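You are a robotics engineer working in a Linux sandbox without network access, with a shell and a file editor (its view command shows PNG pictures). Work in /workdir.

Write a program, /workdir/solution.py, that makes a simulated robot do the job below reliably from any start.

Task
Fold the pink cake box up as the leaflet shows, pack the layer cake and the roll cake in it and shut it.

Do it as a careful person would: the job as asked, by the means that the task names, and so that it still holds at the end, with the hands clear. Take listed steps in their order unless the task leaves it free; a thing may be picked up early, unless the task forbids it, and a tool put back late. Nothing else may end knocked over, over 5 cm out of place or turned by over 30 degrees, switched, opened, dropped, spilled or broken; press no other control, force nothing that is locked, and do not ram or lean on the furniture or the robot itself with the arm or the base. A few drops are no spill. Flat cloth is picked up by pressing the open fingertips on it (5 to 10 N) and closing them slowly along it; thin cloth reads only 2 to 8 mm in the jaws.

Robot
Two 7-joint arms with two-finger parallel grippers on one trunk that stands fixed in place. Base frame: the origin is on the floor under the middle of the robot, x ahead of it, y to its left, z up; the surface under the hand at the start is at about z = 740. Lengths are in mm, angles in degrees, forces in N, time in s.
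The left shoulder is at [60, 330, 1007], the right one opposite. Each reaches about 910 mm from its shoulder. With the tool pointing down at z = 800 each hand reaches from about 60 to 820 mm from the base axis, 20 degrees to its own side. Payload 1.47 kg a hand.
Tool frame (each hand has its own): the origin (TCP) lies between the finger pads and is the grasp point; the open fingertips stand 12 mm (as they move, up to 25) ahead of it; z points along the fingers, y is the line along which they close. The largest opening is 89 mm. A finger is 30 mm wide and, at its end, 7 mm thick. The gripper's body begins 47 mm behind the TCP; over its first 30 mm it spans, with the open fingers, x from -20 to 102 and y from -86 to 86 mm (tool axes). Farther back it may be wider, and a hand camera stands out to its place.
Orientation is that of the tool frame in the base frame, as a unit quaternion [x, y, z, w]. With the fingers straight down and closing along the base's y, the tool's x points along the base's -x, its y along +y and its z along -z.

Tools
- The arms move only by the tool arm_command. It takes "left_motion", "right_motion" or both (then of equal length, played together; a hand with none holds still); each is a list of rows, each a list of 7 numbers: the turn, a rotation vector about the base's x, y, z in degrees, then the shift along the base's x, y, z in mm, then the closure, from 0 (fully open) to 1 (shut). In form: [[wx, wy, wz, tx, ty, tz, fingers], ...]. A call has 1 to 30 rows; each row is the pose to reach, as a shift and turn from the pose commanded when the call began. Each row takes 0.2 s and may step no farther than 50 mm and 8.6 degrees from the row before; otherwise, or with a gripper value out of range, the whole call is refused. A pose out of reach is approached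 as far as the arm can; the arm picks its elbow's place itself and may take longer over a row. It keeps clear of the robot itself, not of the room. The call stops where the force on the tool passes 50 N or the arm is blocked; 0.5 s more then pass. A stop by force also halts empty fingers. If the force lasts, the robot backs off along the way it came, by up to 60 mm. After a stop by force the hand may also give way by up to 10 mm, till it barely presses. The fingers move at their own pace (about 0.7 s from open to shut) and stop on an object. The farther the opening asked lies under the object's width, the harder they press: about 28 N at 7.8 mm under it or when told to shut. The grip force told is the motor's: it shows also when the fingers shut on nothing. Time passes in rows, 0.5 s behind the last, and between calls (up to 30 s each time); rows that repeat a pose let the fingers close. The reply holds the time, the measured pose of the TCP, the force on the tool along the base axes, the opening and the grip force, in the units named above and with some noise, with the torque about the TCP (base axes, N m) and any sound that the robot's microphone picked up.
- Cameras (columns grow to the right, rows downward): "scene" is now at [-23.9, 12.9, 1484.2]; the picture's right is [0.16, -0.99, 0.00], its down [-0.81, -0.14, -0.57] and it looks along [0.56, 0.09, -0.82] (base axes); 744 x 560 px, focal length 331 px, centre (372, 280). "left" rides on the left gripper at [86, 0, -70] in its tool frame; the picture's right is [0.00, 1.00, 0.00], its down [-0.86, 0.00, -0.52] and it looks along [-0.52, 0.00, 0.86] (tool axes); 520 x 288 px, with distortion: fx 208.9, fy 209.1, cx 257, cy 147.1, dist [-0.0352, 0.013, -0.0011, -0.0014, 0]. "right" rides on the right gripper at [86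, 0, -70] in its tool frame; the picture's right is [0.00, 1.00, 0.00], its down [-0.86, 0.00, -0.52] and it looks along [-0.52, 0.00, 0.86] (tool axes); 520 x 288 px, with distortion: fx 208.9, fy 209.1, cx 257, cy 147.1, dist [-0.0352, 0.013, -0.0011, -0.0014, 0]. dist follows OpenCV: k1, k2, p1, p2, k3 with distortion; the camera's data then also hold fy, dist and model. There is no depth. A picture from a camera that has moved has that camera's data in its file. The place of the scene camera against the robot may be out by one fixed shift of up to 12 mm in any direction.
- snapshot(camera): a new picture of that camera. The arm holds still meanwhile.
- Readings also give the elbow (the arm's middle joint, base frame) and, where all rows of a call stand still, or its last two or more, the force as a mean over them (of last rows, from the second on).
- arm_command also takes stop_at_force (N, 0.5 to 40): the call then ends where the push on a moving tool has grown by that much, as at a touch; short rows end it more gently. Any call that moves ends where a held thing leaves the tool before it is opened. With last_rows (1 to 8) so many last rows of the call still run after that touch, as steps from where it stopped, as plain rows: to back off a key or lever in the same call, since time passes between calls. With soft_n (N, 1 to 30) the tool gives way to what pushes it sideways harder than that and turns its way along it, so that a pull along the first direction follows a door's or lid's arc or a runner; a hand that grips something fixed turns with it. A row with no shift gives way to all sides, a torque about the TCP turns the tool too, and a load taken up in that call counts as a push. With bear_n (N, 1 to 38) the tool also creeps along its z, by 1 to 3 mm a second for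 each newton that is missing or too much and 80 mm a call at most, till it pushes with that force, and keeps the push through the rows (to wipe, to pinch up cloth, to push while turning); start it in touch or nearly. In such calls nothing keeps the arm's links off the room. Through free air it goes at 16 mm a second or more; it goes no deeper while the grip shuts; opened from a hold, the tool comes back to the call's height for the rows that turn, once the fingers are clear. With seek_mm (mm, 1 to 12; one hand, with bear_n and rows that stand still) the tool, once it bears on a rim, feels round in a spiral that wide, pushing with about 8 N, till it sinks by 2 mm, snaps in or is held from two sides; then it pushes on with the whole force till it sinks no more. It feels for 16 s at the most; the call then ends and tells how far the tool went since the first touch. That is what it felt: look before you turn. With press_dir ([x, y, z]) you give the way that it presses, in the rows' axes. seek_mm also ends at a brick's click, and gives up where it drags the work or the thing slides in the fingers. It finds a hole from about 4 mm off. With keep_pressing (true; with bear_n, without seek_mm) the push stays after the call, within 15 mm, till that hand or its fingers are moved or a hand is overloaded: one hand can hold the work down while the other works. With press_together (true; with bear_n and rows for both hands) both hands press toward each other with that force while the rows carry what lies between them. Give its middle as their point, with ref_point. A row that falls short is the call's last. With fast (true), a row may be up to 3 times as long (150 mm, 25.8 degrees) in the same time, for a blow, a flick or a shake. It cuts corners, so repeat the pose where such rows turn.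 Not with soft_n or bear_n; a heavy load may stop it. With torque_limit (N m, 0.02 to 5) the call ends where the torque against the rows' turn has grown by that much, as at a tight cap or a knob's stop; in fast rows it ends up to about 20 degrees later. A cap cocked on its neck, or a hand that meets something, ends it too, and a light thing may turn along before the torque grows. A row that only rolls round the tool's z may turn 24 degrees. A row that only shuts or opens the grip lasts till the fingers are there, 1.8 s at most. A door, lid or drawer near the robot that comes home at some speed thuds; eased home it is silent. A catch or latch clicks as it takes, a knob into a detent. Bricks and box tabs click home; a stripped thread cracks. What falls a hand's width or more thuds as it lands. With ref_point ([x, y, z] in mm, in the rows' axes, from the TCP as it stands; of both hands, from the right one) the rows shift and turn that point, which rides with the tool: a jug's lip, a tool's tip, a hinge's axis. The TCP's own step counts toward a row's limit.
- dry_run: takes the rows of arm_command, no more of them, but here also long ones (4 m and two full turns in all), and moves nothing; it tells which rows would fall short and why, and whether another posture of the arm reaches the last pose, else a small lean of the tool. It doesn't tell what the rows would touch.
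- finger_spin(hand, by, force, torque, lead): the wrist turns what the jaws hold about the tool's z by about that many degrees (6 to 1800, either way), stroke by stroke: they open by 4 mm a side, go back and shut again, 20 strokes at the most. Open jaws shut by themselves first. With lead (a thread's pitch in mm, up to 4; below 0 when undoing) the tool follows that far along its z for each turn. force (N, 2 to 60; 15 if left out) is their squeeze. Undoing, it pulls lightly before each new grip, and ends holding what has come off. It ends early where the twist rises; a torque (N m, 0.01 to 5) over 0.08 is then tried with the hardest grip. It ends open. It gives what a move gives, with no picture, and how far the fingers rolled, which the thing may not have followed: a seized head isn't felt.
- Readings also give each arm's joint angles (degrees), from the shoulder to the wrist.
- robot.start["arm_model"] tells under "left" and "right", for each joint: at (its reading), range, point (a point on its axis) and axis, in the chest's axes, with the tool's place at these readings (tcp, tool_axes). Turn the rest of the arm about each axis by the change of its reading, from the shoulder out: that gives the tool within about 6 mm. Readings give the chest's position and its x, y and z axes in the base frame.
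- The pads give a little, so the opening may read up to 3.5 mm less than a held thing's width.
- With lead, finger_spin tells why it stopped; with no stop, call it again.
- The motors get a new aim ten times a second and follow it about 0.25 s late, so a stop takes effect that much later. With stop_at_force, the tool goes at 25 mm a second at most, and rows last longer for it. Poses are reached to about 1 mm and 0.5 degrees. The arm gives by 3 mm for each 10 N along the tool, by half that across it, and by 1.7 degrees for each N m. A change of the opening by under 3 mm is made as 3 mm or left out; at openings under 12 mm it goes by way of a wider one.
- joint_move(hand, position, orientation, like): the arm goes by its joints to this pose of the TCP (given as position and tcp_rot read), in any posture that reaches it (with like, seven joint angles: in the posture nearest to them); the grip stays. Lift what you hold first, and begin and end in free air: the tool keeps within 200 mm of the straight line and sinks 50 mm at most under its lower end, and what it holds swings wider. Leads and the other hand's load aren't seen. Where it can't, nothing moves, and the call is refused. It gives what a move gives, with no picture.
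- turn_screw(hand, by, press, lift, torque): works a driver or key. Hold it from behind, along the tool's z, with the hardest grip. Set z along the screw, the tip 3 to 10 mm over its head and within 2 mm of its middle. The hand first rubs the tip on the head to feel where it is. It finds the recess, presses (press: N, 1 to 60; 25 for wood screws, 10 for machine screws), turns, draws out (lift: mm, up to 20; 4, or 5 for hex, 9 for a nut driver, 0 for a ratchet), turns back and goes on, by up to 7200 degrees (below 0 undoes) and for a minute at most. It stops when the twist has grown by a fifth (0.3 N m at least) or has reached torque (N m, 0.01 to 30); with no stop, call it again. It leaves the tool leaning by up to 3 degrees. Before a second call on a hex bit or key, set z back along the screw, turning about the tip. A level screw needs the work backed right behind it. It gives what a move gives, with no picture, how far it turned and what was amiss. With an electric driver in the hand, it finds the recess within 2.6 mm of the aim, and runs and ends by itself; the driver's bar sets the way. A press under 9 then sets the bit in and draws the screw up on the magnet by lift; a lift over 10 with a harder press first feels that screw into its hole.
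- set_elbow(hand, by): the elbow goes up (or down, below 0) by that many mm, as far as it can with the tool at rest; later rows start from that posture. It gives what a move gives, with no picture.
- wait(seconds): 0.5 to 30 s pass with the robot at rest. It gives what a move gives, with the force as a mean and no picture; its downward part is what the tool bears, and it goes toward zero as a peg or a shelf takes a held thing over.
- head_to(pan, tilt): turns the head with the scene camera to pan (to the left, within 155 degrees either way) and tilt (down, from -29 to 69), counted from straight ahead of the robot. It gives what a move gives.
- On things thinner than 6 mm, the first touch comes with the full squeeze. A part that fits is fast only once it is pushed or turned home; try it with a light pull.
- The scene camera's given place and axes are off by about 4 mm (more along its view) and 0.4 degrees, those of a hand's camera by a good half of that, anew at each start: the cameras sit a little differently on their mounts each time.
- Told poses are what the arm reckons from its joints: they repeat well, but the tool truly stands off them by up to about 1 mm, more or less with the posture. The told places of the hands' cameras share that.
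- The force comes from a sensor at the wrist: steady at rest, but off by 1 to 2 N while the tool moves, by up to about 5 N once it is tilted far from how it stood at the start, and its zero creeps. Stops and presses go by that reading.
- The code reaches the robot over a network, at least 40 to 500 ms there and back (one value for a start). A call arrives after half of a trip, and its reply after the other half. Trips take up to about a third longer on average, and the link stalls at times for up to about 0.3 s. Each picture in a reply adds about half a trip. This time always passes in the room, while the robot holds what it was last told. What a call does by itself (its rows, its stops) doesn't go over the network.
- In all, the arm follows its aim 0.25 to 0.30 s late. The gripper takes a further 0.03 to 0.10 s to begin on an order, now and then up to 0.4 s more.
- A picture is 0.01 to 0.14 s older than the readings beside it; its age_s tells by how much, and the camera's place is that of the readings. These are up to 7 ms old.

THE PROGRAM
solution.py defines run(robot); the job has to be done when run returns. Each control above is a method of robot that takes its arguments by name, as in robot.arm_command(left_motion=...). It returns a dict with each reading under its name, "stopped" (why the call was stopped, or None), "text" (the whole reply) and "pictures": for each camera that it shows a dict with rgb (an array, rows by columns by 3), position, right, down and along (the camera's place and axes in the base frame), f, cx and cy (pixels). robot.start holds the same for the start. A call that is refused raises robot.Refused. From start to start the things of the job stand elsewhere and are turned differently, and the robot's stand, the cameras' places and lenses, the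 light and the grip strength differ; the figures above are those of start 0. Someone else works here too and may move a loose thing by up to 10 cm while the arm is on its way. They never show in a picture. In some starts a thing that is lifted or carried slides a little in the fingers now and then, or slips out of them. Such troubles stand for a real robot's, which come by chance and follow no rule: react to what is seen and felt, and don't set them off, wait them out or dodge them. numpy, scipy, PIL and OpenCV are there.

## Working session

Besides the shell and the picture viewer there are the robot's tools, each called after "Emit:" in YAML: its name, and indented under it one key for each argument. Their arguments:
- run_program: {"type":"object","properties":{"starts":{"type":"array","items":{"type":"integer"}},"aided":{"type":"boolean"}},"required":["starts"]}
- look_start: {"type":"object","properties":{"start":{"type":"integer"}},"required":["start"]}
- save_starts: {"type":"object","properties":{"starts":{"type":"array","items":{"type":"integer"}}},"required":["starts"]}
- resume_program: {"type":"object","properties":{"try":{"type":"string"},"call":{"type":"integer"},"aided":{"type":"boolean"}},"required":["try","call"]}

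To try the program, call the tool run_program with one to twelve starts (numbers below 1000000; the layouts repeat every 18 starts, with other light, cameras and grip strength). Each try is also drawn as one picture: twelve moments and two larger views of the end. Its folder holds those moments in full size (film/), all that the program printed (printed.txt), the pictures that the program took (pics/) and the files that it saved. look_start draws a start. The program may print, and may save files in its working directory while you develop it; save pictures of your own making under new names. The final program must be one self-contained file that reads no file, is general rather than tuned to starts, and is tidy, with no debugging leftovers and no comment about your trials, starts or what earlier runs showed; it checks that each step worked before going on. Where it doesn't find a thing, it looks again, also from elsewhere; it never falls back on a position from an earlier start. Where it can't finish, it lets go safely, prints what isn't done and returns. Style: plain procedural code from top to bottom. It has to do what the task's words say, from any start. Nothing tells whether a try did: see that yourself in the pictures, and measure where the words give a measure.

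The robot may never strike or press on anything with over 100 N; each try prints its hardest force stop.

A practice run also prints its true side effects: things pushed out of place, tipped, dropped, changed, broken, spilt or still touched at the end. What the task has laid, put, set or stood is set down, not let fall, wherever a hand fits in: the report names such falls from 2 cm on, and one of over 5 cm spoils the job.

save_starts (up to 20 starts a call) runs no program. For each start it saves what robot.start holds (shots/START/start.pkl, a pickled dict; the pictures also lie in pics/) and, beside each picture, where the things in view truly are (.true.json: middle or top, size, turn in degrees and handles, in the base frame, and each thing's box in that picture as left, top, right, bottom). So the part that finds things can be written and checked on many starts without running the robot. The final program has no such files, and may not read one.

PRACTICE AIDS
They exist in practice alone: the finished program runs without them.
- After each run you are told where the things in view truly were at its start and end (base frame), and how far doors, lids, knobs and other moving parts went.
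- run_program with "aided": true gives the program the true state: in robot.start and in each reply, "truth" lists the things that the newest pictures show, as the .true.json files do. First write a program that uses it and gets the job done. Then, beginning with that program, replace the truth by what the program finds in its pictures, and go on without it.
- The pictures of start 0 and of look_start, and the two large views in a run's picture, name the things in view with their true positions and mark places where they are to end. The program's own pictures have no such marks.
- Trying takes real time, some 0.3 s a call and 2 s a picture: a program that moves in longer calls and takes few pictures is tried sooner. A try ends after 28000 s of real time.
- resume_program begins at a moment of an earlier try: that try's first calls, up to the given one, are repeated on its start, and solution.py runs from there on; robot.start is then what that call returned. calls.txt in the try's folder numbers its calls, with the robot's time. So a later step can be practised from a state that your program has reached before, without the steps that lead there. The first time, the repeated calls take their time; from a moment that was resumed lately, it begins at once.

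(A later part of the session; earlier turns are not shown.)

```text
truly, at the start (base frame, mm): pink cake box middle [411.0, 98.0, 741.0], turned -60.0 degrees; layer cake middle [604.0, 328.0, 771.0], turned 33.0 degrees; pink cake box inside top [414.0, 100.0, 742.0], turned -60.0 degrees; roll cake middle [608.0, -270.0, 769.0], turned -143.0 degrees; pink cake box left back ear middle [428.0, 249.0, 741.0], turned to 0.0 degrees (shut 90.0, open 0.0); pink cake box left outer wall middle [348.0, 206.0, 741.0], turned to 0.0 degrees (shut 90.0, open 0.0); pink cake box left wall top middle [332.0, 233.0, 741.0], turned to 0.0 degrees (shut 90.0, open 0.0); pink cake box back wall middle [491.0, 145.0, 741.0], turned to 0.0 degrees (shut 90.0, open 0.0); pink cake box left inner wall middle [316.0, 259.0, 741.0], turned to 0.0 degrees (shut 90.0, open 0.0); pink cake box left lid wing middle [516.0, 287.0, 741.0], turned to -0.0 degrees (shut 90.0, open 0.0); pink cake box left front ear middle [271.0, 157.0, 741.0], turned to 0.0 degrees (shut 90.0, open 0.0); pink cake box lid middle [570.0, 191.0, 741.0], turned to -0.1 degrees (shut 90.0, open 0.0); pink cake box front wall middle [332.0, 51.0, 741.0], turned to 0.0 degrees (shut 90.0, open 0.0); pink cake box right back ear middle [551.0, 39.0, 741.0], turned to -0.0 degrees (shut 90.0, open 0.0); black work board middle [604.0, 328.0, 748.0], turned 33.0 degrees; pink cake box right outer wall middle [474.0, -10.0, 741.0], turned to -0.0 degrees (shut 90.0, open 0.0)
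truly, at the end (base frame, mm): pink cake box right wall top middle [435.0, -99.0, 799.0], turned to 88.0 degrees (shut 90.0, open 0.0); pink cake box left wall top middle [435.0, 89.0, 799.0], turned to 87.9 degrees (shut 90.0, open 0.0); pink cake box right outer wall middle [435.0, -101.0, 770.0], turned to 89.5 degrees (shut 90.0, open 0.0); pink cake box right inner wall middle [435.0, -96.0, 771.0], turned to 91.3 degrees (shut 90.0, open 0.0); pink cake box left outer wall middle [435.0, 91.0, 770.0], turned to 89.5 degrees (shut 90.0, open 0.0); pink cake box right lid wing middle [434.0, -89.0, 775.0], turned to 99.3 degrees (shut 90.0, open 0.0); pink cake box left inner wall middle [435.0, 86.0, 771.0], turned to 91.4 degrees (shut 90.0, open 0.0); red work board middle [608.0, -270.0, 746.0], turned -143.0 degrees; black work board middle [604.0, 329.0, 746.0], turned 33.0 degrees; pink cake box lid middle [436.0, -5.0, 797.0], turned to 91.0 degrees (shut 90.0, open 0.0); pink cake box front wall middle [372.0, -5.0, 770.0], turned to 89.4 degrees (shut 90.0, open 0.0); pink cake box back wall middle [498.0, -5.0, 770.0], turned to 91.0 degrees (shut 90.0, open 0.0)
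truly, parts that move: pink cake box left back ear turns from 90 (shut) to 0 (open) degrees: 0 at the start, -1.2 to 162.9 on the way, 89.6 at the end; pink cake box left outer wall turns from 90 (shut) to 0 (open) degrees: 0 at the start, -0.7 to 90.5 on the way, 89.5 at the end; pink cake box left wall top turns from 90 (shut) to 0 (open) degrees: 0 at the start, -0.1 to 101.2 on the way, 87.9 at the end; pink cake box back wall turns from 90 (shut) to 0 (open) degrees: 0 at the start, -1.8 to 91.3 on the way, 91 at the end; pink cake box left inner wall turns from 90 (shut) to 0 (open) degrees: 0 at the start, 0 to 109.5 on the way, 91.4 at the end; pink cake box left lid wing turns from 90 (shut) to 0 (open) degrees: -0 at the start, -0 to 164.6 on the way, 98.3 at the end; pink cake box left front ear turns from 90 (shut) to 0 (open) degrees: 0 at the start, -14.9 to 162.6 on the way, 89.6 at the end; pink cake box lid turns from 90 (shut) to 0 (open) degrees: -0.1 at the start, -5.1 to 91 on the way, 91 at the end
The box is folded, packed and shut.

start 381: the program ran to its end; ended at 823 s after 310 calls; force stops 0; side effects: none; picture: runs/173_start381/film.png
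truly, at the start (base frame, mm): pink cake box middle [489.0, 102.0, 741.0], turned -55.0 degrees; layer cake middle [676.0, 382.0, 770.0], turned -82.0 degrees; pink cake box inside top [493.0, 104.0, 742.0], turned -55.0 degrees; roll cake middle [633.0, -283.0, 769.0], turned -146.0 degrees; pink cake box right front ear middle [484.0, -50.0, 741.0], turned to -0.0 degrees (shut 90.0, open 0.0); pink cake box right wall top middle [578.0, -27.0, 741.0], turned to 0.0 degrees (shut 90.0, open 0.0); pink cake box right outer wall middle [560.0, -1.0, 741.0], turned to -0.0 degrees (shut 90.0, open 0.0); pink cake box right inner wall middle [596.0, -52.0, 741.0], turned to 0.0 degrees (shut 90.0, open 0.0); pink cake box front wall middle [414.0, 49.0, 741.0], turned to -0.0 degrees (shut 90.0, open 0.0); pink cake box right back ear middle [633.0, 53.0, 741.0], turned to 0.0 degrees (shut 90.0, open 0.0); red work board middle [633.0, -283.0, 746.0], turned -146.0 degrees; pink cake box back wall middle [566.0, 154.0, 741.0], turned to 0.0 degrees (shut 90.0, open 0.0); pink cake box left front ear middle [346.0, 150.0, 741.0], turned to 0.0 degrees (shut 90.0, open 0.0); pink cake box left outer wall middle [419.0, 205.0, 741.0], turned to 0.0 degrees (shut 90.0, open 0.0); pink cake box right lid wing middle [705.0, 117.0, 741.0], turned to 0.0 degrees (shut 90.0, open 0.0)
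truly, at the end (base frame, mm): pink cake box right wall top middle [445.0, -97.0, 799.0], turned to 89.3 degrees (shut 90.0, open 0.0); pink cake box left wall top middle [456.0, 91.0, 799.0], turned to 88.1 degrees (shut 90.0, open 0.0); pink cake box right outer wall middle [445.0, -99.0, 770.0], turned to 89.5 degrees (shut 90.0, open 0.0); pink cake box right inner wall middle [445.0, -94.0, 770.0], turned to 90.1 degrees (shut 90.0, open 0.0); pink cake box left outer wall middle [456.0, 93.0, 770.0], turned to 89.5 degrees (shut 90.0, open 0.0); pink cake box right lid wing middle [444.0, -87.0, 775.0], turned to 98.4 degrees (shut 90.0, open 0.0); pink cake box left inner wall middle [456.0, 88.0, 771.0], turned to 91.2 degrees (shut 90.0, open 0.0); red work board middle [633.0, -283.0, 746.0], turned -146.0 degrees; pink cake box lid middle [450.0, -3.0, 797.0], turned to 90.8 degrees (shut 90.0, open 0.0); pink cake box front wall middle [387.0, 1.0, 770.0], turned to 89.3 degrees (shut 90.0, open 0.0); pink cake box back wall middle [513.0, -7.0, 770.0], turned to 91.1 degrees (shut 90.0, open 0.0); black work board middle [678.0, 379.0, 746.0], turned -83.0 degrees
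truly, parts that move: pink cake box right front ear turns from 90 (shut) to 0 (open) degrees: -0 at the start, -13.8 to 168 on the way, 89.6 at the end; pink cake box right wall top turns from 90 (shut) to 0 (open) degrees: 0 at the start, -0.2 to 103.7 on the way, 89.3 at the end; pink cake box right outer wall turns from 90 (shut) to 0 (open) degrees: -0 at the start, -0 to 90.5 on the way, 89.5 at the end; pink cake box right inner wall turns from 90 (shut) to 0 (open) degrees: 0 at the start, 0 to 105.1 on the way, 90.1 at the end; pink cake box front wall turns from 90 (shut) to 0 (open) degrees: -0 at the start, -0 to 144.6 on the way, 89.3 at the end; pink cake box right back ear turns from 90 (shut) to 0 (open) degrees: 0 at the start, -3 to 164.5 on the way, 89.6 at the end; pink cake box back wall turns from 90 (shut) to 0 (open) degrees: 0 at the start, -1.7 to 91.3 on the way, 91.1 at the end; pink cake box left front ear turns from 90 (shut) to 0 (open) degrees: 0 at the start, -13.8 to 165.2 on the way, 89.6 at the end
The box is folded, packed and shut.

start 382: the program ran to its end; ended at 758 s after 302 calls; force stops 0; side effects: none; picture: runs/173_start382/film.png
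truly, at the start (base frame, mm): pink cake box middle [562.0, -28.0, 741.0], turned -108.0 degrees; layer cake middle [671.0, 388.0, 769.0], turned -150.0 degrees; pink cake box inside top [566.0, -29.0, 742.0], turned -108.0 degrees; roll cake middle [711.0, -298.0, 769.0], turned -155.0 degrees; pink cake box right front ear middle [438.0, -115.0, 741.0], turned to -0.0 degrees (shut 90.0, open 0.0); pink cake box right inner wall middle [504.0, -206.0, 741.0], turned to 0.0 degrees (shut 90.0, open 0.0); pink cake box right wall top middle [513.0, -176.0, 741.0], turned to 0.0 degrees (shut 90.0, open 0.0); pink cake box right outer wall middle [523.0, -147.0, 741.0], turned to 0.0 degrees (shut 90.0, open 0.0); pink cake box right back ear middle [611.0, -172.0, 741.0], turned to 0.0 degrees (shut 90.0, open 0.0); pink cake box front wall middle [474.0, 1.0, 741.0], turned to 0.0 degrees (shut 90.0, open 0.0); pink cake box back wall middle [650.0, -57.0, 741.0], turned to -0.0 degrees (shut 90.0, open 0.0); pink cake box right lid wing middle [705.0, -190.0, 741.0], turned to 0.0 degrees (shut 90.0, open 0.0)
truly, at the end (base frame, mm): pink cake box right wall top middle [507.0, -97.0, 799.0], turned to 89.0 degrees (shut 90.0, open 0.0); pink cake box left wall top middle [505.0, 91.0, 799.0], turned to 88.1 degrees (shut 90.0, open 0.0); pink cake box right outer wall middle [507.0, -99.0, 770.0], turned to 89.5 degrees (shut 90.0, open 0.0); pink cake box left outer wall middle [505.0, 93.0, 770.0], turned to 89.5 degrees (shut 90.0, open 0.0); pink cake box right inner wall middle [507.0, -94.0, 770.0], turned to 90.2 degrees (shut 90.0, open 0.0); pink cake box right lid wing middle [505.0, -87.0, 775.0], turned to 98.2 degrees (shut 90.0, open 0.0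); pink cake box left inner wall middle [505.0, 88.0, 771.0], turned to 91.2 degrees (shut 90.0, open 0.0); pink cake box lid middle [506.0, -3.0, 797.0], turned to 90.8 degrees (shut 90.0, open 0.0); red work board middle [711.0, -297.0, 746.0], turned -155.0 degrees; black work board middle [671.0, 388.0, 746.0], turned -150.0 degrees; pink cake box front wall middle [442.0, -4.0, 770.0], turned to 89.3 degrees (shut 90.0, open 0.0); pink cake box tuck flap middle [444.0, -4.0, 769.0], turned to 88.8 degrees (shut 90.0, open 0.0); pink cake box back wall middle [569.0, -2.0, 770.0], turned to 91.1 degrees (shut 90.0, open 0.0)
truly, parts that move: pink cake box right front ear turns from 90 (shut) to 0 (open) degrees: -0 at the start, -14.3 to 166.2 on the way, 89.6 at the end; pink cake box right inner wall turns from 90 (shut) to 0 (open) degrees: 0 at the start, 0 to 106.6 on the way, 90.2 at the end; pink cake box right wall top turns from 90 (shut) to 0 (open) degrees: 0 at the start, -0.1 to 103.7 on the way, 89 at the end; pink cake box right outer wall turns from 90 (shut) to 0 (open) degrees: 0 at the start, 0 to 90.5 on the way, 89.5 at the end; pink cake box right back ear turns from 90 (shut) to 0 (open) degrees: 0 at the start, -2.9 to 164.4 on the way, 89.6 at the end; pink cake box front wall turns from 90 (shut) to 0 (open) degrees: 0 at the start, 0 to 144.8 on the way, 89.3 at the end; pink cake box back wall turns from 90 (shut) to 0 (open) degrees: -0 at the start, -1.7 to 91.3 on the way, 91.1 at the end; pink cake box right lid wing turns from 90 (shut) to 0 (open) degrees: 0 at the start, 0 to 164.5 on the way, 98.2 at the end
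The box is folded, packed and shut.

start 383: the program ran to its end; ended at 729 s after 295 calls; force stops 0; side effects: none; picture: runs/173_start383/film.png
truly, at the start (base frame, mm): pink cake box middle [459.0, 7.0, 741.0], turned -99.0 degrees; layer cake middle [595.0, 325.0, 769.0], turned 129.0 degrees; pink cake box inside top [463.0, 6.0, 742.0], turned -99.0 degrees; roll cake middle [640.0, -354.0, 769.0], turned 159.0 degrees; pink cake box right wall top middle [435.0, -148.0, 741.0], turned to 0.0 degrees (shut 90.0, open 0.0); pink cake box right inner wall middle [430.0, -178.0, 741.0], turned to 0.0 degrees (shut 90.0, open 0.0); pink cake box right outer wall middle [439.0, -117.0, 741.0], turned to 0.0 degrees (shut 90.0, open 0.0); pink cake box right back ear middle [530.0, -128.0, 741.0], turned to 0.0 degrees (shut 90.0, open 0.0); pink cake box right front ear middle [350.0, -100.0, 741.0], turned to -0.0 degrees (shut 90.0, open 0.0); pink cake box left front ear middle [388.0, 141.0, 741.0], turned to -0.0 degrees (shut 90.0, open 0.0); pink cake box left wall top middle [483.0, 161.0, 741.0], turned to 0.0 degrees (shut 90.0, open 0.0); pink cake box left inner wall middle [488.0, 192.0, 741.0], turned to 0.0 degrees (shut 90.0, open 0.0); pink cake box left outer wall middle [478.0, 130.0, 741.0], turned to 0.0 degrees (shut 90.0, open 0.0); pink cake box back wall middle [550.0, -8.0, 741.0], turned to -0.0 degrees (shut 90.0, open 0.0); pink cake box front wall middle [368.0, 21.0, 741.0], turned to 0.0 degrees (shut 90.0, open 0.0); pink cake box right lid wing middle [626.0, -130.0, 741.0], turned to 0.0 degrees (shut 90.0, open 0.0)
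truly, at the end (base frame, mm): pink cake box left wall top middle [424.0, 95.0, 799.0], turned to 94.2 degrees (shut 90.0, open 0.0); pink cake box right wall top middle [421.0, -92.0, 799.0], turned to 88.6 degrees (shut 90.0, open 0.0); pink cake box left outer wall middle [424.0, 98.0, 770.0], turned to 89.6 degrees (shut 90.0, open 0.0); pink cake box left inner wall middle [424.0, 92.0, 770.0], turned to 85.1 degrees (shut 90.0, open 0.0); pink cake box right outer wall middle [421.0, -94.0, 770.0], turned to 89.5 degrees (shut 90.0, open 0.0); pink cake box right inner wall middle [421.0, -89.0, 771.0], turned to 90.7 degrees (shut 90.0, open 0.0); pink cake box right lid wing middle [419.0, -82.0, 775.0], turned to 99.3 degrees (shut 90.0, open 0.0); black work board middle [595.0, 325.0, 746.0], turned 129.0 degrees; pink cake box lid middle [422.0, 2.0, 797.0], turned to 90.9 degrees (shut 90.0, open 0.0); pink cake box front wall middle [359.0, 3.0, 770.0], turned to 89.4 degrees (shut 90.0, open 0.0); pink cake box tuck flap middle [361.0, 3.0, 769.0], turned to 88.6 degrees (shut 90.0, open 0.0); pink cake box back wall middle [485.0, 1.0, 770.0], turned to 91.0 degrees (shut 90.0, open 0.0); red work board middle [640.0, -354.0, 746.0], turned 159.0 degrees
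truly, parts that move: pink cake box right wall top turns from 90 (shut) to 0 (open) degrees: 0 at the start, -0.1 to 103.7 on the way, 88.6 at the end; pink cake box right inner wall turns from 90 (shut) to 0 (open) degrees: 0 at the start, 0 to 106.8 on the way, 90.7 at the end; pink cake box right outer wall turns from 90 (shut) to 0 (open) degrees: 0 at the start, -0.1 to 90.5 on the way, 89.5 at the end; pink cake box right back ear turns from 90 (shut) to 0 (open) degrees: 0 at the start, -4.6 to 163 on the way, 89.6 at the end; pink cake box right front ear turns from 90 (shut) to 0 (open) degrees: -0 at the start, -13.3 to 163.4 on the way, 89.6 at the end; pink cake box left front ear turns from 90 (shut) to 0 (open) degrees: -0 at the start, -13.3 to 167.6 on the way, 89.6 at the end; pink cake box left wall top turns from 90 (shut) to 0 (open) degrees: 0 at the start, -0.1 to 103.5 on the way, 94.2 at the end; pink cake box left inner wall turns from 90 (shut) to 0 (open) degrees: 0 at the start, -0.1 to 106.8 on the way, 85.1 at the end
The box is folded, packed and shut.

start 384: the program ran to its end; ended at 767 s after 302 calls; force stops 0; side effects: none; picture: runs/173_start384/film.png
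truly, at the start (base frame, mm): pink cake box middle [547.0, 90.0, 741.0], turned -106.0 degrees; layer cake middle [638.0, 435.0, 769.0], turned -50.0 degrees; pink cake box inside top [550.0, 88.0, 742.0], turned -106.0 degrees; roll cake middle [618.0, -220.0, 769.0], turned -93.0 degrees; pink cake box right inner wall middle [495.0, -90.0, 741.0], turned to 0.0 degrees (shut 90.0, open 0.0); pink cake box right wall top middle [503.0, -61.0, 741.0], turned to 0.0 degrees (shut 90.0, open 0.0); pink cake box right outer wall middle [512.0, -31.0, 741.0], turned to 0.0 degrees (shut 90.0, open 0.0); pink cake box right front ear middle [425.0, -2.0, 741.0], turned to -0.0 degrees (shut 90.0, open 0.0); pink cake box right back ear middle [600.0, -53.0, 741.0], turned to 0.0 degrees (shut 90.0, open 0.0); red work board middle [618.0, -220.0, 746.0], turned -93.0 degrees; pink cake box front wall middle [458.0, 115.0, 741.0], turned to 0.0 degrees (shut 90.0, open 0.0); pink cake box back wall middle [635.0, 64.0, 741.0], turned to -0.0 degrees (shut 90.0, open 0.0); pink cake box right lid wing middle [695.0, -67.0, 741.0], turned to 0.0 degrees (shut 90.0, open 0.0); pink cake box lid middle [723.0, 39.0, 741.0], turned to 0.0 degrees (shut 90.0, open 0.0); pink cake box left front ear middle [493.0, 232.0, 741.0], turned to -0.0 degrees (shut 90.0, open 0.0); pink cake box left outer wall middle [581.0, 210.0, 741.0], turned to 0.0 degrees (shut 90.0, open 0.0)
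truly, at the end (base frame, mm): pink cake box right wall top middle [452.0, -96.0, 799.0], turned to 88.8 degrees (shut 90.0, open 0.0); pink cake box left wall top middle [447.0, 91.0, 799.0], turned to 90.5 degrees (shut 90.0, open 0.0); pink cake box right outer wall middle [452.0, -99.0, 770.0], turned to 89.5 degrees (shut 90.0, open 0.0); pink cake box right inner wall middle [452.0, -93.0, 770.0], turned to 90.5 degrees (shut 90.0, open 0.0); pink cake box left outer wall middle [447.0, 93.0, 770.0], turned to 89.5 degrees (shut 90.0, open 0.0); pink cake box right lid wing middle [450.0, -87.0, 775.0], turned to 99.1 degrees (shut 90.0, open 0.0); pink cake box left inner wall middle [447.0, 88.0, 770.0], turned to 88.8 degrees (shut 90.0, open 0.0); red work board middle [618.0, -220.0, 746.0], turned -93.0 degrees; pink cake box lid middle [449.0, -3.0, 797.0], turned to 90.8 degrees (shut 90.0, open 0.0); pink cake box front wall middle [385.0, -4.0, 770.0], turned to 89.3 degrees (shut 90.0, open 0.0); pink cake box tuck flap middle [387.0, -4.0, 769.0], turned to 88.8 degrees (shut 90.0, open 0.0); pink cake box back wall middle [512.0, -1.0, 770.0], turned to 91.1 degrees (shut 90.0, open 0.0); black work board middle [638.0, 435.0, 746.0], turned -50.0 degrees
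truly, parts that move: pink cake box right inner wall turns from 90 (shut) to 0 (open) degrees: 0 at the start, 0 to 106.3 on the way, 90.5 at the end; pink cake box right wall top turns from 90 (shut) to 0 (open) degrees: 0 at the start, -0.1 to 103.6 on the way, 88.8 at the end; pink cake box right outer wall turns from 90 (shut) to 0 (open) degrees: 0 at the start, 0 to 90.5 on the way, 89.5 at the end; pink cake box right front ear turns from 90 (shut) to 0 (open) degrees: -0 at the start, -13.4 to 165.1 on the way, 89.6 at the end; pink cake box right back ear turns from 90 (shut) to 0 (open) degrees: 0 at the start, -3.1 to 165.4 on the way, 89.6 at the end; pink cake box front wall turns from 90 (shut) to 0 (open) degrees: 0 at the start, 0 to 144.4 on the way, 89.3 at the end; pink cake box back wall turns from 90 (shut) to 0 (open) degrees: -0 at the start, -1.6 to 91.3 on the way, 91.1 at the end; pink cake box right lid wing turns from 90 (shut) to 0 (open) degrees: 0 at the start, 0 to 165.9 on the way, 99.1 at the end
The box is folded, packed and shut.

start 385: the program ran to its end; ended at 773 s after 308 calls; force stops 0; side effects: none; picture: runs/173_start385/film.png
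truly, at the start (base frame, mm): pink cake box middle [517.0, -22.0, 741.0], turned -125.0 degrees; layer cake middle [707.0, 318.0, 769.0], turned -7.0 degrees; pink cake box inside top [521.0, -24.0, 742.0], turned -125.0 degrees; roll cake middle [695.0, -264.0, 771.0], turned -152.0 degrees
truly, at the end (base frame, mm): pink cake box middle [466.0, -2.0, 741.0], turned -90.0 degrees; pink cake box right wall top middle [465.0, -95.0, 799.0], turned to 89.0 degrees (shut 90.0, open 0.0); pink cake box left wall top middle [467.0, 92.0, 799.0], turned to 88.8 degrees (shut 90.0, open 0.0); pink cake box right outer wall middle [465.0, -98.0, 770.0], turned to 89.5 degrees (shut 90.0, open 0.0); pink cake box left outer wall middle [467.0, 94.0, 770.0], turned to 89.5 degrees (shut 90.0, open 0.0); pink cake box right inner wall middle [465.0, -92.0, 770.0], turned to 90.2 degrees (shut 90.0, open 0.0); pink cake box right lid wing middle [464.0, -86.0, 775.0], turned to 99.0 degrees (shut 90.0, open 0.0); pink cake box left inner wall middle [467.0, 89.0, 770.0], turned to 90.5 degrees (shut 90.0, open 0.0); pink cake box lid middle [466.0, -2.0, 797.0], turned to 90.9 degrees (shut 90.0, open 0.0); pink cake box front wall middle [402.0, -1.0, 770.0], turned to 89.3 degrees (shut 90.0, open 0.0); pink cake box tuck flap middle [404.0, -1.0, 769.0], turned to 88.7 degrees (shut 90.0, open 0.0); pink cake box back wall middle [529.0, -2.0, 770.0], turned to 91.1 degrees (shut 90.0, open 0.0); red work board middle [697.0, -269.0, 746.0], turned -152.0 degrees; black work board middle [707.0, 318.0, 746.0], turned -7.0 degrees
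truly, parts that move: pink cake box right inner wall turns from 90 (shut) to 0 (open) degrees: -0 at the start, -0 to 105.5 on the way, 90.2 at the end; pink cake box right wall top turns from 90 (shut) to 0 (open) degrees: -0 at the start, -0.2 to 103.6 on the way, 89 at the end; pink cake box right back ear turns from 90 (shut) to 0 (open) degrees: 0 at the start, -2.9 to 164.2 on the way, 89.6 at the end; pink cake box right outer wall turns from 90 (shut) to 0 (open) degrees: 0.1 at the start, 0 to 90.5 on the way, 89.5 at the end; pink cake box back wall turns from 90 (shut) to 0 (open) degrees: 0 at the start, -1.6 to 91.3 on the way, 91.1 at the end; pink cake box left outer wall turns from 90 (shut) to 0 (open) degrees: -0 at the start, -0.7 to 90.5 on the way, 89.5 at the end; pink cake box front wall turns from 90 (shut) to 0 (open) degrees: 0 at the start, 0 to 144.3 on the way, 89.3 at the end; pink cake box left back ear turns from 90 (shut) to 0 (open) degrees: -0 at the start, -1.2 to 161.9 on the way, 89.6 at the end
The box is folded, packed and shut.

start 386: the program ran to its end; ended at 745 s after 298 calls; force stops 0; side effects: none; picture: runs/173_start386/film.png
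truly, at the start (base frame, mm): pink cake box middle [504.0, -22.0, 741.0], turned -111.0 degrees; layer cake middle [657.0, 383.0, 769.0], turned -27.0 degrees; pink cake box inside top [507.0, -23.0, 742.0], turned -111.0 degrees; roll cake middle [612.0, -313.0, 769.0], turned -51.0 degrees
truly, at the end (base frame, mm): pink cake box middle [443.0, -1.0, 741.0], turned -93.0 degrees; pink cake box left wall top middle [447.0, 93.0, 799.0], turned to 90.2 degrees (shut 90.0, open 0.0); pink cake box right wall top middle [438.0, -95.0, 799.0], turned to 88.4 degrees (shut 90.0, open 0.0); pink cake box left outer wall middle [447.0, 95.0, 770.0], turned to 89.5 degrees (shut 90.0, open 0.0); pink cake box right outer wall middle [438.0, -97.0, 770.0], turned to 89.5 degrees (shut 90.0, open 0.0); pink cake box left inner wall middle [447.0, 90.0, 770.0], turned to 89.1 degrees (shut 90.0, open 0.0); pink cake box right inner wall middle [438.0, -92.0, 771.0], turned to 90.9 degrees (shut 90.0, open 0.0); pink cake box right lid wing middle [437.0, -85.0, 775.0], turned to 99.4 degrees (shut 90.0, open 0.0); red work board middle [612.0, -313.0, 746.0], turned -51.0 degrees; pink cake box lid middle [443.0, -1.0, 797.0], turned to 90.8 degrees (shut 90.0, open 0.0); pink cake box front wall middle [379.0, 2.0, 770.0], turned to 89.2 degrees (shut 90.0, open 0.0); pink cake box back wall middle [505.0, -4.0, 770.0], turned to 91.2 degrees (shut 90.0, open 0.0); black work board middle [657.0, 383.0, 746.0], turned -27.0 degrees
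truly, parts that move: pink cake box left front ear turns from 90 (shut) to 0 (open) degrees: -0 at the start, -14.2 to 165.3 on the way, 89.6 at the end; pink cake box right inner wall turns from 90 (shut) to 0 (open) degrees: 0 at the start, 0 to 105.4 on the way, 90.9 at the end; pink cake box right wall top turns from 90 (shut) to 0 (open) degrees: 0 at the start, -0.1 to 103.6 on the way, 88.4 at the end; pink cake box right outer wall turns from 90 (shut) to 0 (open) degrees: 0 at the start, 0 to 90.5 on the way, 89.5 at the end; pink cake box right front ear turns from 90 (shut) to 0 (open) degrees: -0 at the start, -14.2 to 165.6 on the way, 89.6 at the end; pink cake box right back ear turns from 90 (shut) to 0 (open) degrees: 0 at the start, -3.3 to 167.2 on the way, 89.6 at the end; pink cake box back wall turns from 90 (shut) to 0 (open) degrees: -0 at the start, -1.6 to 91.3 on the way, 91.2 at the end; pink cake box left outer wall turns from 90 (shut) to 0 (open) degrees: 0 at the start, -0.7 to 90.5 on the way, 89.5 at the end
The box is folded, packed and shut.

start 387: the program ran to its end; ended at 812 s after 310 calls; force stops 0; side effects: none; picture: runs/173_start387/film.png
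truly, at the start (base frame, mm): pink cake box middle [377.0, 116.0, 741.0], turned -81.0 degrees; layer cake middle [523.0, 374.0, 769.0], turned 102.0 degrees; pink cake box inside top [381.0, 117.0, 742.0], turned -81.0 degrees; roll cake middle [607.0, -270.0, 769.0], turned 150.0 degrees; black work board middle [523.0, 374.0, 746.0], turned 102.0 degrees; pink cake box left back ear middle [448.0, 250.0, 741.0], turned to 0.0 degrees (shut 90.0, open 0.0); pink cake box right inner wall middle [407.0, -69.0, 741.0], turned to 0.0 degrees (shut 90.0, open 0.0); pink cake box right wall top middle [402.0, -38.0, 741.0], turned to 0.0 degrees (shut 90.0, open 0.0); pink cake box right back ear middle [486.0, 10.0, 741.0], turned to 0.0 degrees (shut 90.0, open 0.0); pink cake box right outer wall middle [397.0, -8.0, 741.0], turned to 0.0 degrees (shut 90.0, open 0.0); pink cake box left inner wall middle [348.0, 301.0, 741.0], turned to 0.0 degrees (shut 90.0, open 0.0); pink cake box left wall top middle [353.0, 270.0, 741.0], turned to 0.0 degrees (shut 90.0, open 0.0); pink cake box left lid wing middle [544.0, 253.0, 741.0], turned to 0.0 degrees (shut 90.0, open 0.0); pink cake box left outer wall middle [358.0, 239.0, 741.0], turned to 0.0 degrees (shut 90.0, open 0.0); pink cake box right lid wing middle [578.0, 37.0, 741.0], turned to 0.0 degrees (shut 90.0, open 0.0); pink cake box right front ear middle [306.0, -18.0, 741.0], turned to -0.0 degrees (shut 90.0, open 0.0)
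truly, at the end (base frame, mm): pink cake box right wall top middle [425.0, -90.0, 799.0], turned to 88.7 degrees (shut 90.0, open 0.0); pink cake box left wall top middle [431.0, 98.0, 799.0], turned to 89.0 degrees (shut 90.0, open 0.0); pink cake box right outer wall middle [425.0, -92.0, 770.0], turned to 89.5 degrees (shut 90.0, open 0.0); pink cake box left outer wall middle [431.0, 100.0, 770.0], turned to 89.5 degrees (shut 90.0, open 0.0); pink cake box right inner wall middle [425.0, -87.0, 770.0], turned to 90.6 degrees (shut 90.0, open 0.0); pink cake box left inner wall middle [431.0, 95.0, 770.0], turned to 90.3 degrees (shut 90.0, open 0.0); pink cake box right lid wing middle [424.0, -81.0, 775.0], turned to 97.5 degrees (shut 90.0, open 0.0); black work board middle [523.0, 374.0, 746.0], turned 102.0 degrees; red work board middle [607.0, -270.0, 746.0], turned 150.0 degrees; pink cake box lid middle [428.0, 4.0, 797.0], turned to 91.0 degrees (shut 90.0, open 0.0); pink cake box front wall middle [364.0, 6.0, 770.0], turned to 89.4 degrees (shut 90.0, open 0.0); pink cake box back wall middle [491.0, 2.0, 770.0], turned to 90.9 degrees (shut 90.0, open 0.0)
truly, parts that move: pink cake box left back ear turns from 90 (shut) to 0 (open) degrees: 0 at the start, -1.2 to 161.1 on the way, 89.6 at the end; pink cake box right inner wall turns from 90 (shut) to 0 (open) degrees: 0 at the start, 0 to 105 on the way, 90.6 at the end; pink cake box right wall top turns from 90 (shut) to 0 (open) degrees: 0 at the start, -0.3 to 103.6 on the way, 88.7 at the end; pink cake box right back ear turns from 90 (shut) to 0 (open) degrees: 0 at the start, -2.8 to 160.1 on the way, 89.6 at the end; pink cake box right outer wall turns from 90 (shut) to 0 (open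) degrees: 0 at the start, 0 to 90.5 on the way, 89.5 at the end; pink cake box left inner wall turns from 90 (shut) to 0 (open) degrees: 0 at the start, 0 to 106.6 on the way, 90.3 at the end; pink cake box left wall top turns from 90 (shut) to 0 (open) degrees: 0 at the start, -0.1 to 103.5 on the way, 89 at the end; pink cake box left lid wing turns from 90 (shut) to 0 (open) degrees: 0 at the start, 0 to 163.5 on the way, 97.6 at the end
The box is folded, packed and shut.

start 388: the program ran to its end; ended at 760 s after 289 calls; force stops 0; side effects: none; picture: runs/173_start388/film.png
truly, at the start (base frame, mm): pink cake box middle [459.0, -34.0, 741.0], turned -64.0 degrees; layer cake middle [636.0, 352.0, 769.0], turned -112.0 degrees; pink cake box inside top [463.0, -32.0, 742.0], turned -64.0 degrees; roll cake middle [673.0, -283.0, 769.0], turned 68.0 degrees; pink cake box right inner wall middle [541.0, -202.0, 741.0], turned to 0.0 degrees (shut 90.0, open 0.0); pink cake box right wall top middle [527.0, -175.0, 741.0], turned to 0.0 degrees (shut 90.0, open 0.0); red work board middle [673.0, -283.0, 746.0], turned 68.0 degrees; pink cake box right outer wall middle [514.0, -146.0, 741.0], turned to 0.0 degrees (shut 90.0, open 0.0); pink cake box right front ear middle [430.0, -183.0, 741.0], turned to -0.0 degrees (shut 90.0, open 0.0); pink cake box right back ear middle [594.0, -104.0, 741.0], turned to 0.0 degrees (shut 90.0, open 0.0); pink cake box front wall middle [376.0, -74.0, 741.0], turned to 0.0 degrees (shut 90.0, open 0.0); pink cake box right lid wing middle [674.0, -51.0, 741.0], turned to 0.0 degrees (shut 90.0, open 0.0); pink cake box back wall middle [542.0, 6.0, 741.0], turned to -0.0 degrees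 (shut 90.0, open 0.0); pink cake box lid middle [624.0, 46.0, 741.0], turned to 0.0 degrees (shut 90.0, open 0.0); pink cake box left front ear middle [324.0, 36.0, 741.0], turned to -0.0 degrees (shut 90.0, open 0.0); pink cake box left outer wall middle [404.0, 78.0, 741.0], turned to 0.0 degrees (shut 90.0, open 0.0)
truly, at the end (base frame, mm): pink cake box left wall top middle [436.0, 96.0, 799.0], turned to 92.0 degrees (shut 90.0, open 0.0); pink cake box right wall top middle [424.0, -91.0, 799.0], turned to 87.5 degrees (shut 90.0, open 0.0); pink cake box left outer wall middle [436.0, 99.0, 770.0], turned to 89.5 degrees (shut 90.0, open 0.0); pink cake box left inner wall middle [435.0, 93.0, 770.0], turned to 87.3 degrees (shut 90.0, open 0.0); pink cake box right outer wall middle [424.0, -93.0, 770.0], turned to 89.5 degrees (shut 90.0, open 0.0); pink cake box right inner wall middle [424.0, -88.0, 771.0], turned to 91.8 degrees (shut 90.0, open 0.0); pink cake box right lid wing middle [423.0, -81.0, 775.0], turned to 99.8 degrees (shut 90.0, open 0.0); pink cake box lid middle [430.0, 3.0, 797.0], turned to 90.7 degrees (shut 90.0, open 0.0); pink cake box front wall middle [366.0, 7.0, 770.0], turned to 89.2 degrees (shut 90.0, open 0.0); black work board middle [635.0, 352.0, 746.0], turned -112.0 degrees; pink cake box back wall middle [493.0, -1.0, 770.0], turned to 91.2 degrees (shut 90.0, open 0.0); red work board middle [673.0, -283.0, 746.0], turned 68.0 degrees
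truly, parts that move: pink cake box right inner wall turns from 90 (shut) to 0 (open) degrees: 0 at the start, 0 to 107.1 on the way, 91.8 at the end; pink cake box right wall top turns from 90 (shut) to 0 (open) degrees: 0 at the start, -0.2 to 103.6 on the way, 87.5 at the end; pink cake box right outer wall turns from 90 (shut) to 0 (open) degrees: 0 at the start, 0 to 90.5 on the way, 89.5 at the end; pink cake box right front ear turns from 90 (shut) to 0 (open) degrees: -0 at the start, -13.5 to 164.2 on the way, 89.6 at the end; pink cake box right back ear turns from 90 (shut) to 0 (open) degrees: 0 at the start, -2.8 to 164.5 on the way, 89.6 at the end; pink cake box front wall turns from 90 (shut) to 0 (open) degrees: 0 at the start, 0 to 144.5 on the way, 89.2 at the end; pink cake box right lid wing turns from 90 (shut) to 0 (open) degrees: 0 at the start, 0 to 167.1 on the way, 99.8 at the end; pink cake box back wall turns from 90 (shut) to 0 (open) degrees: -0 at the start, -1.7 to 91.3 on the way, 91.2 at the end
The box is folded, packed and shut.
```

```bash
cd /workdir; ls runs/173_start383 runs/173_start383/film; ls runs/173_start383/pics | grep png | tail -8; cmp solution.py tmp/final_173.py && echo same
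```

```text
runs/173_start383:
calls.txt
film
film.png
pics
printed.txt
solution.py

runs/173_start383/film:
00_0s.png
01_33s.png
02_92s.png
03_129s.png
04_228s.png
05_324s.png
06_453s.png
07_540s.png
08_591s.png
09_619s.png
10_666s.png
11_729s.png
282_right.png
293_scene.png
294_right.png
304_scene.png
305_scene.png
325_scene.png
327_left.png
329_scene.png
same
```

```bash
cd /workdir && python3 - <<'EOF'
import glob, json, numpy as np
from PIL import Image, ImageDraw
tiles=[]
for d in sorted(glob.glob('runs/173_start*')):
    sc=sorted(glob.glob(d+'/pics/*_scene.png')); lf=sorted(glob.glob(d+'/pics/*_left.png'))
    row=[]
    for f in (sc[-3], sc[-1]):
        im=Image.open(f).convert('RGB'); row.append(im.crop((282,150,462,320)).resize((225,212),Image.LANCZOS))
    t=Image.new('RGB',(450,212)); t.paste(row[0],(0,0)); t.paste(row[1],(225,0)); ImageDraw.Draw(t).text((3,3),d[-3:],fill=(255,255,0))
    tiles.append(t)
M=Image.new('RGB',(450*3,212*4))
for i,t in enumerate(tiles): M.paste(t,(450*(i%3),212*(i//3)))
M.save('tmp/end173.png')
EOF
```

```text
(no output)
```

View /workdir/tmp/end173.png

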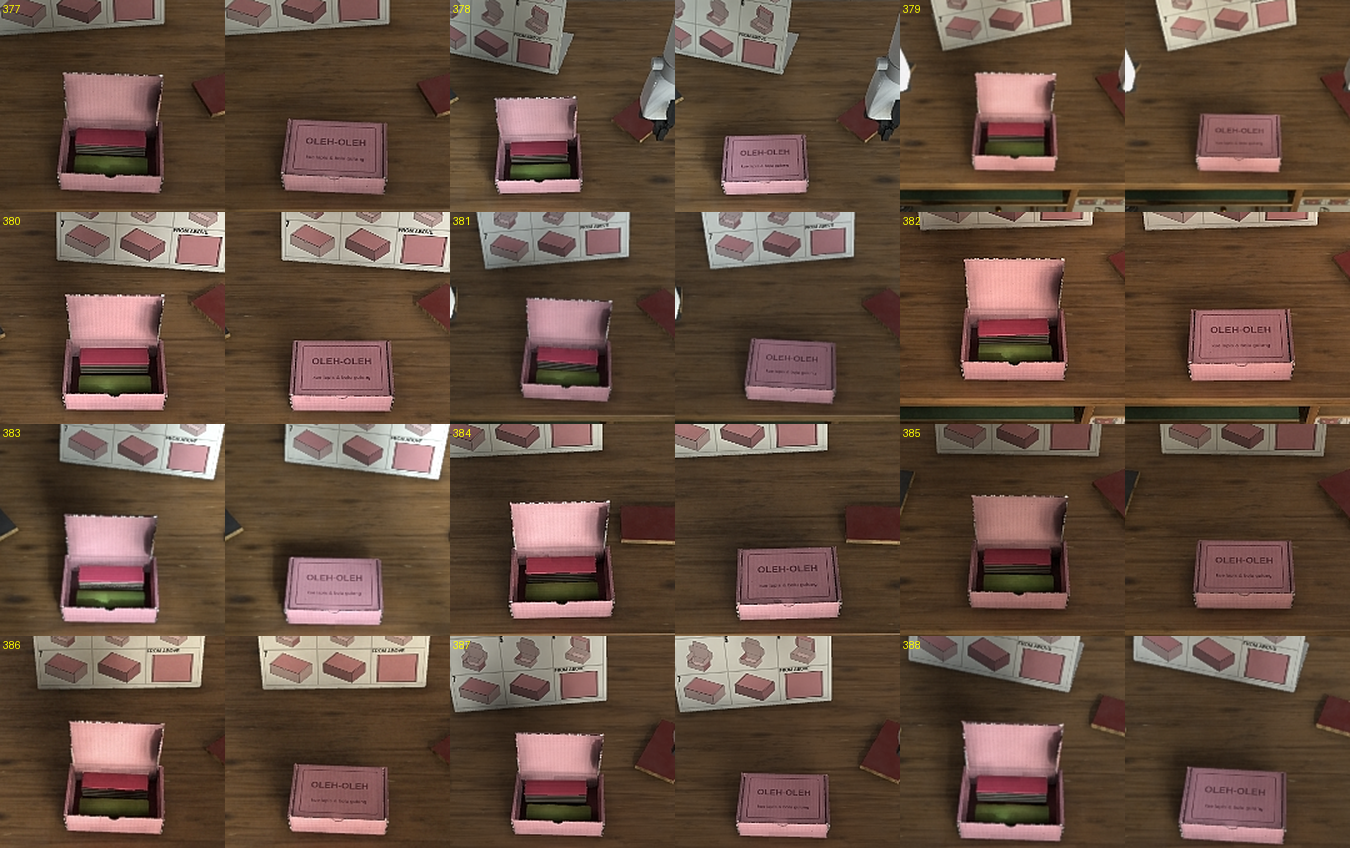

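```bash
cd /workdir; cat runs/173_start*/printed.txt | sort | uniq -c; cmp solution.py runs/173_start388/solution.py && echo "solution.py is the file that was tried"
```

```text
     12 The box is folded, packed and shut.
solution.py is the file that was tried
```

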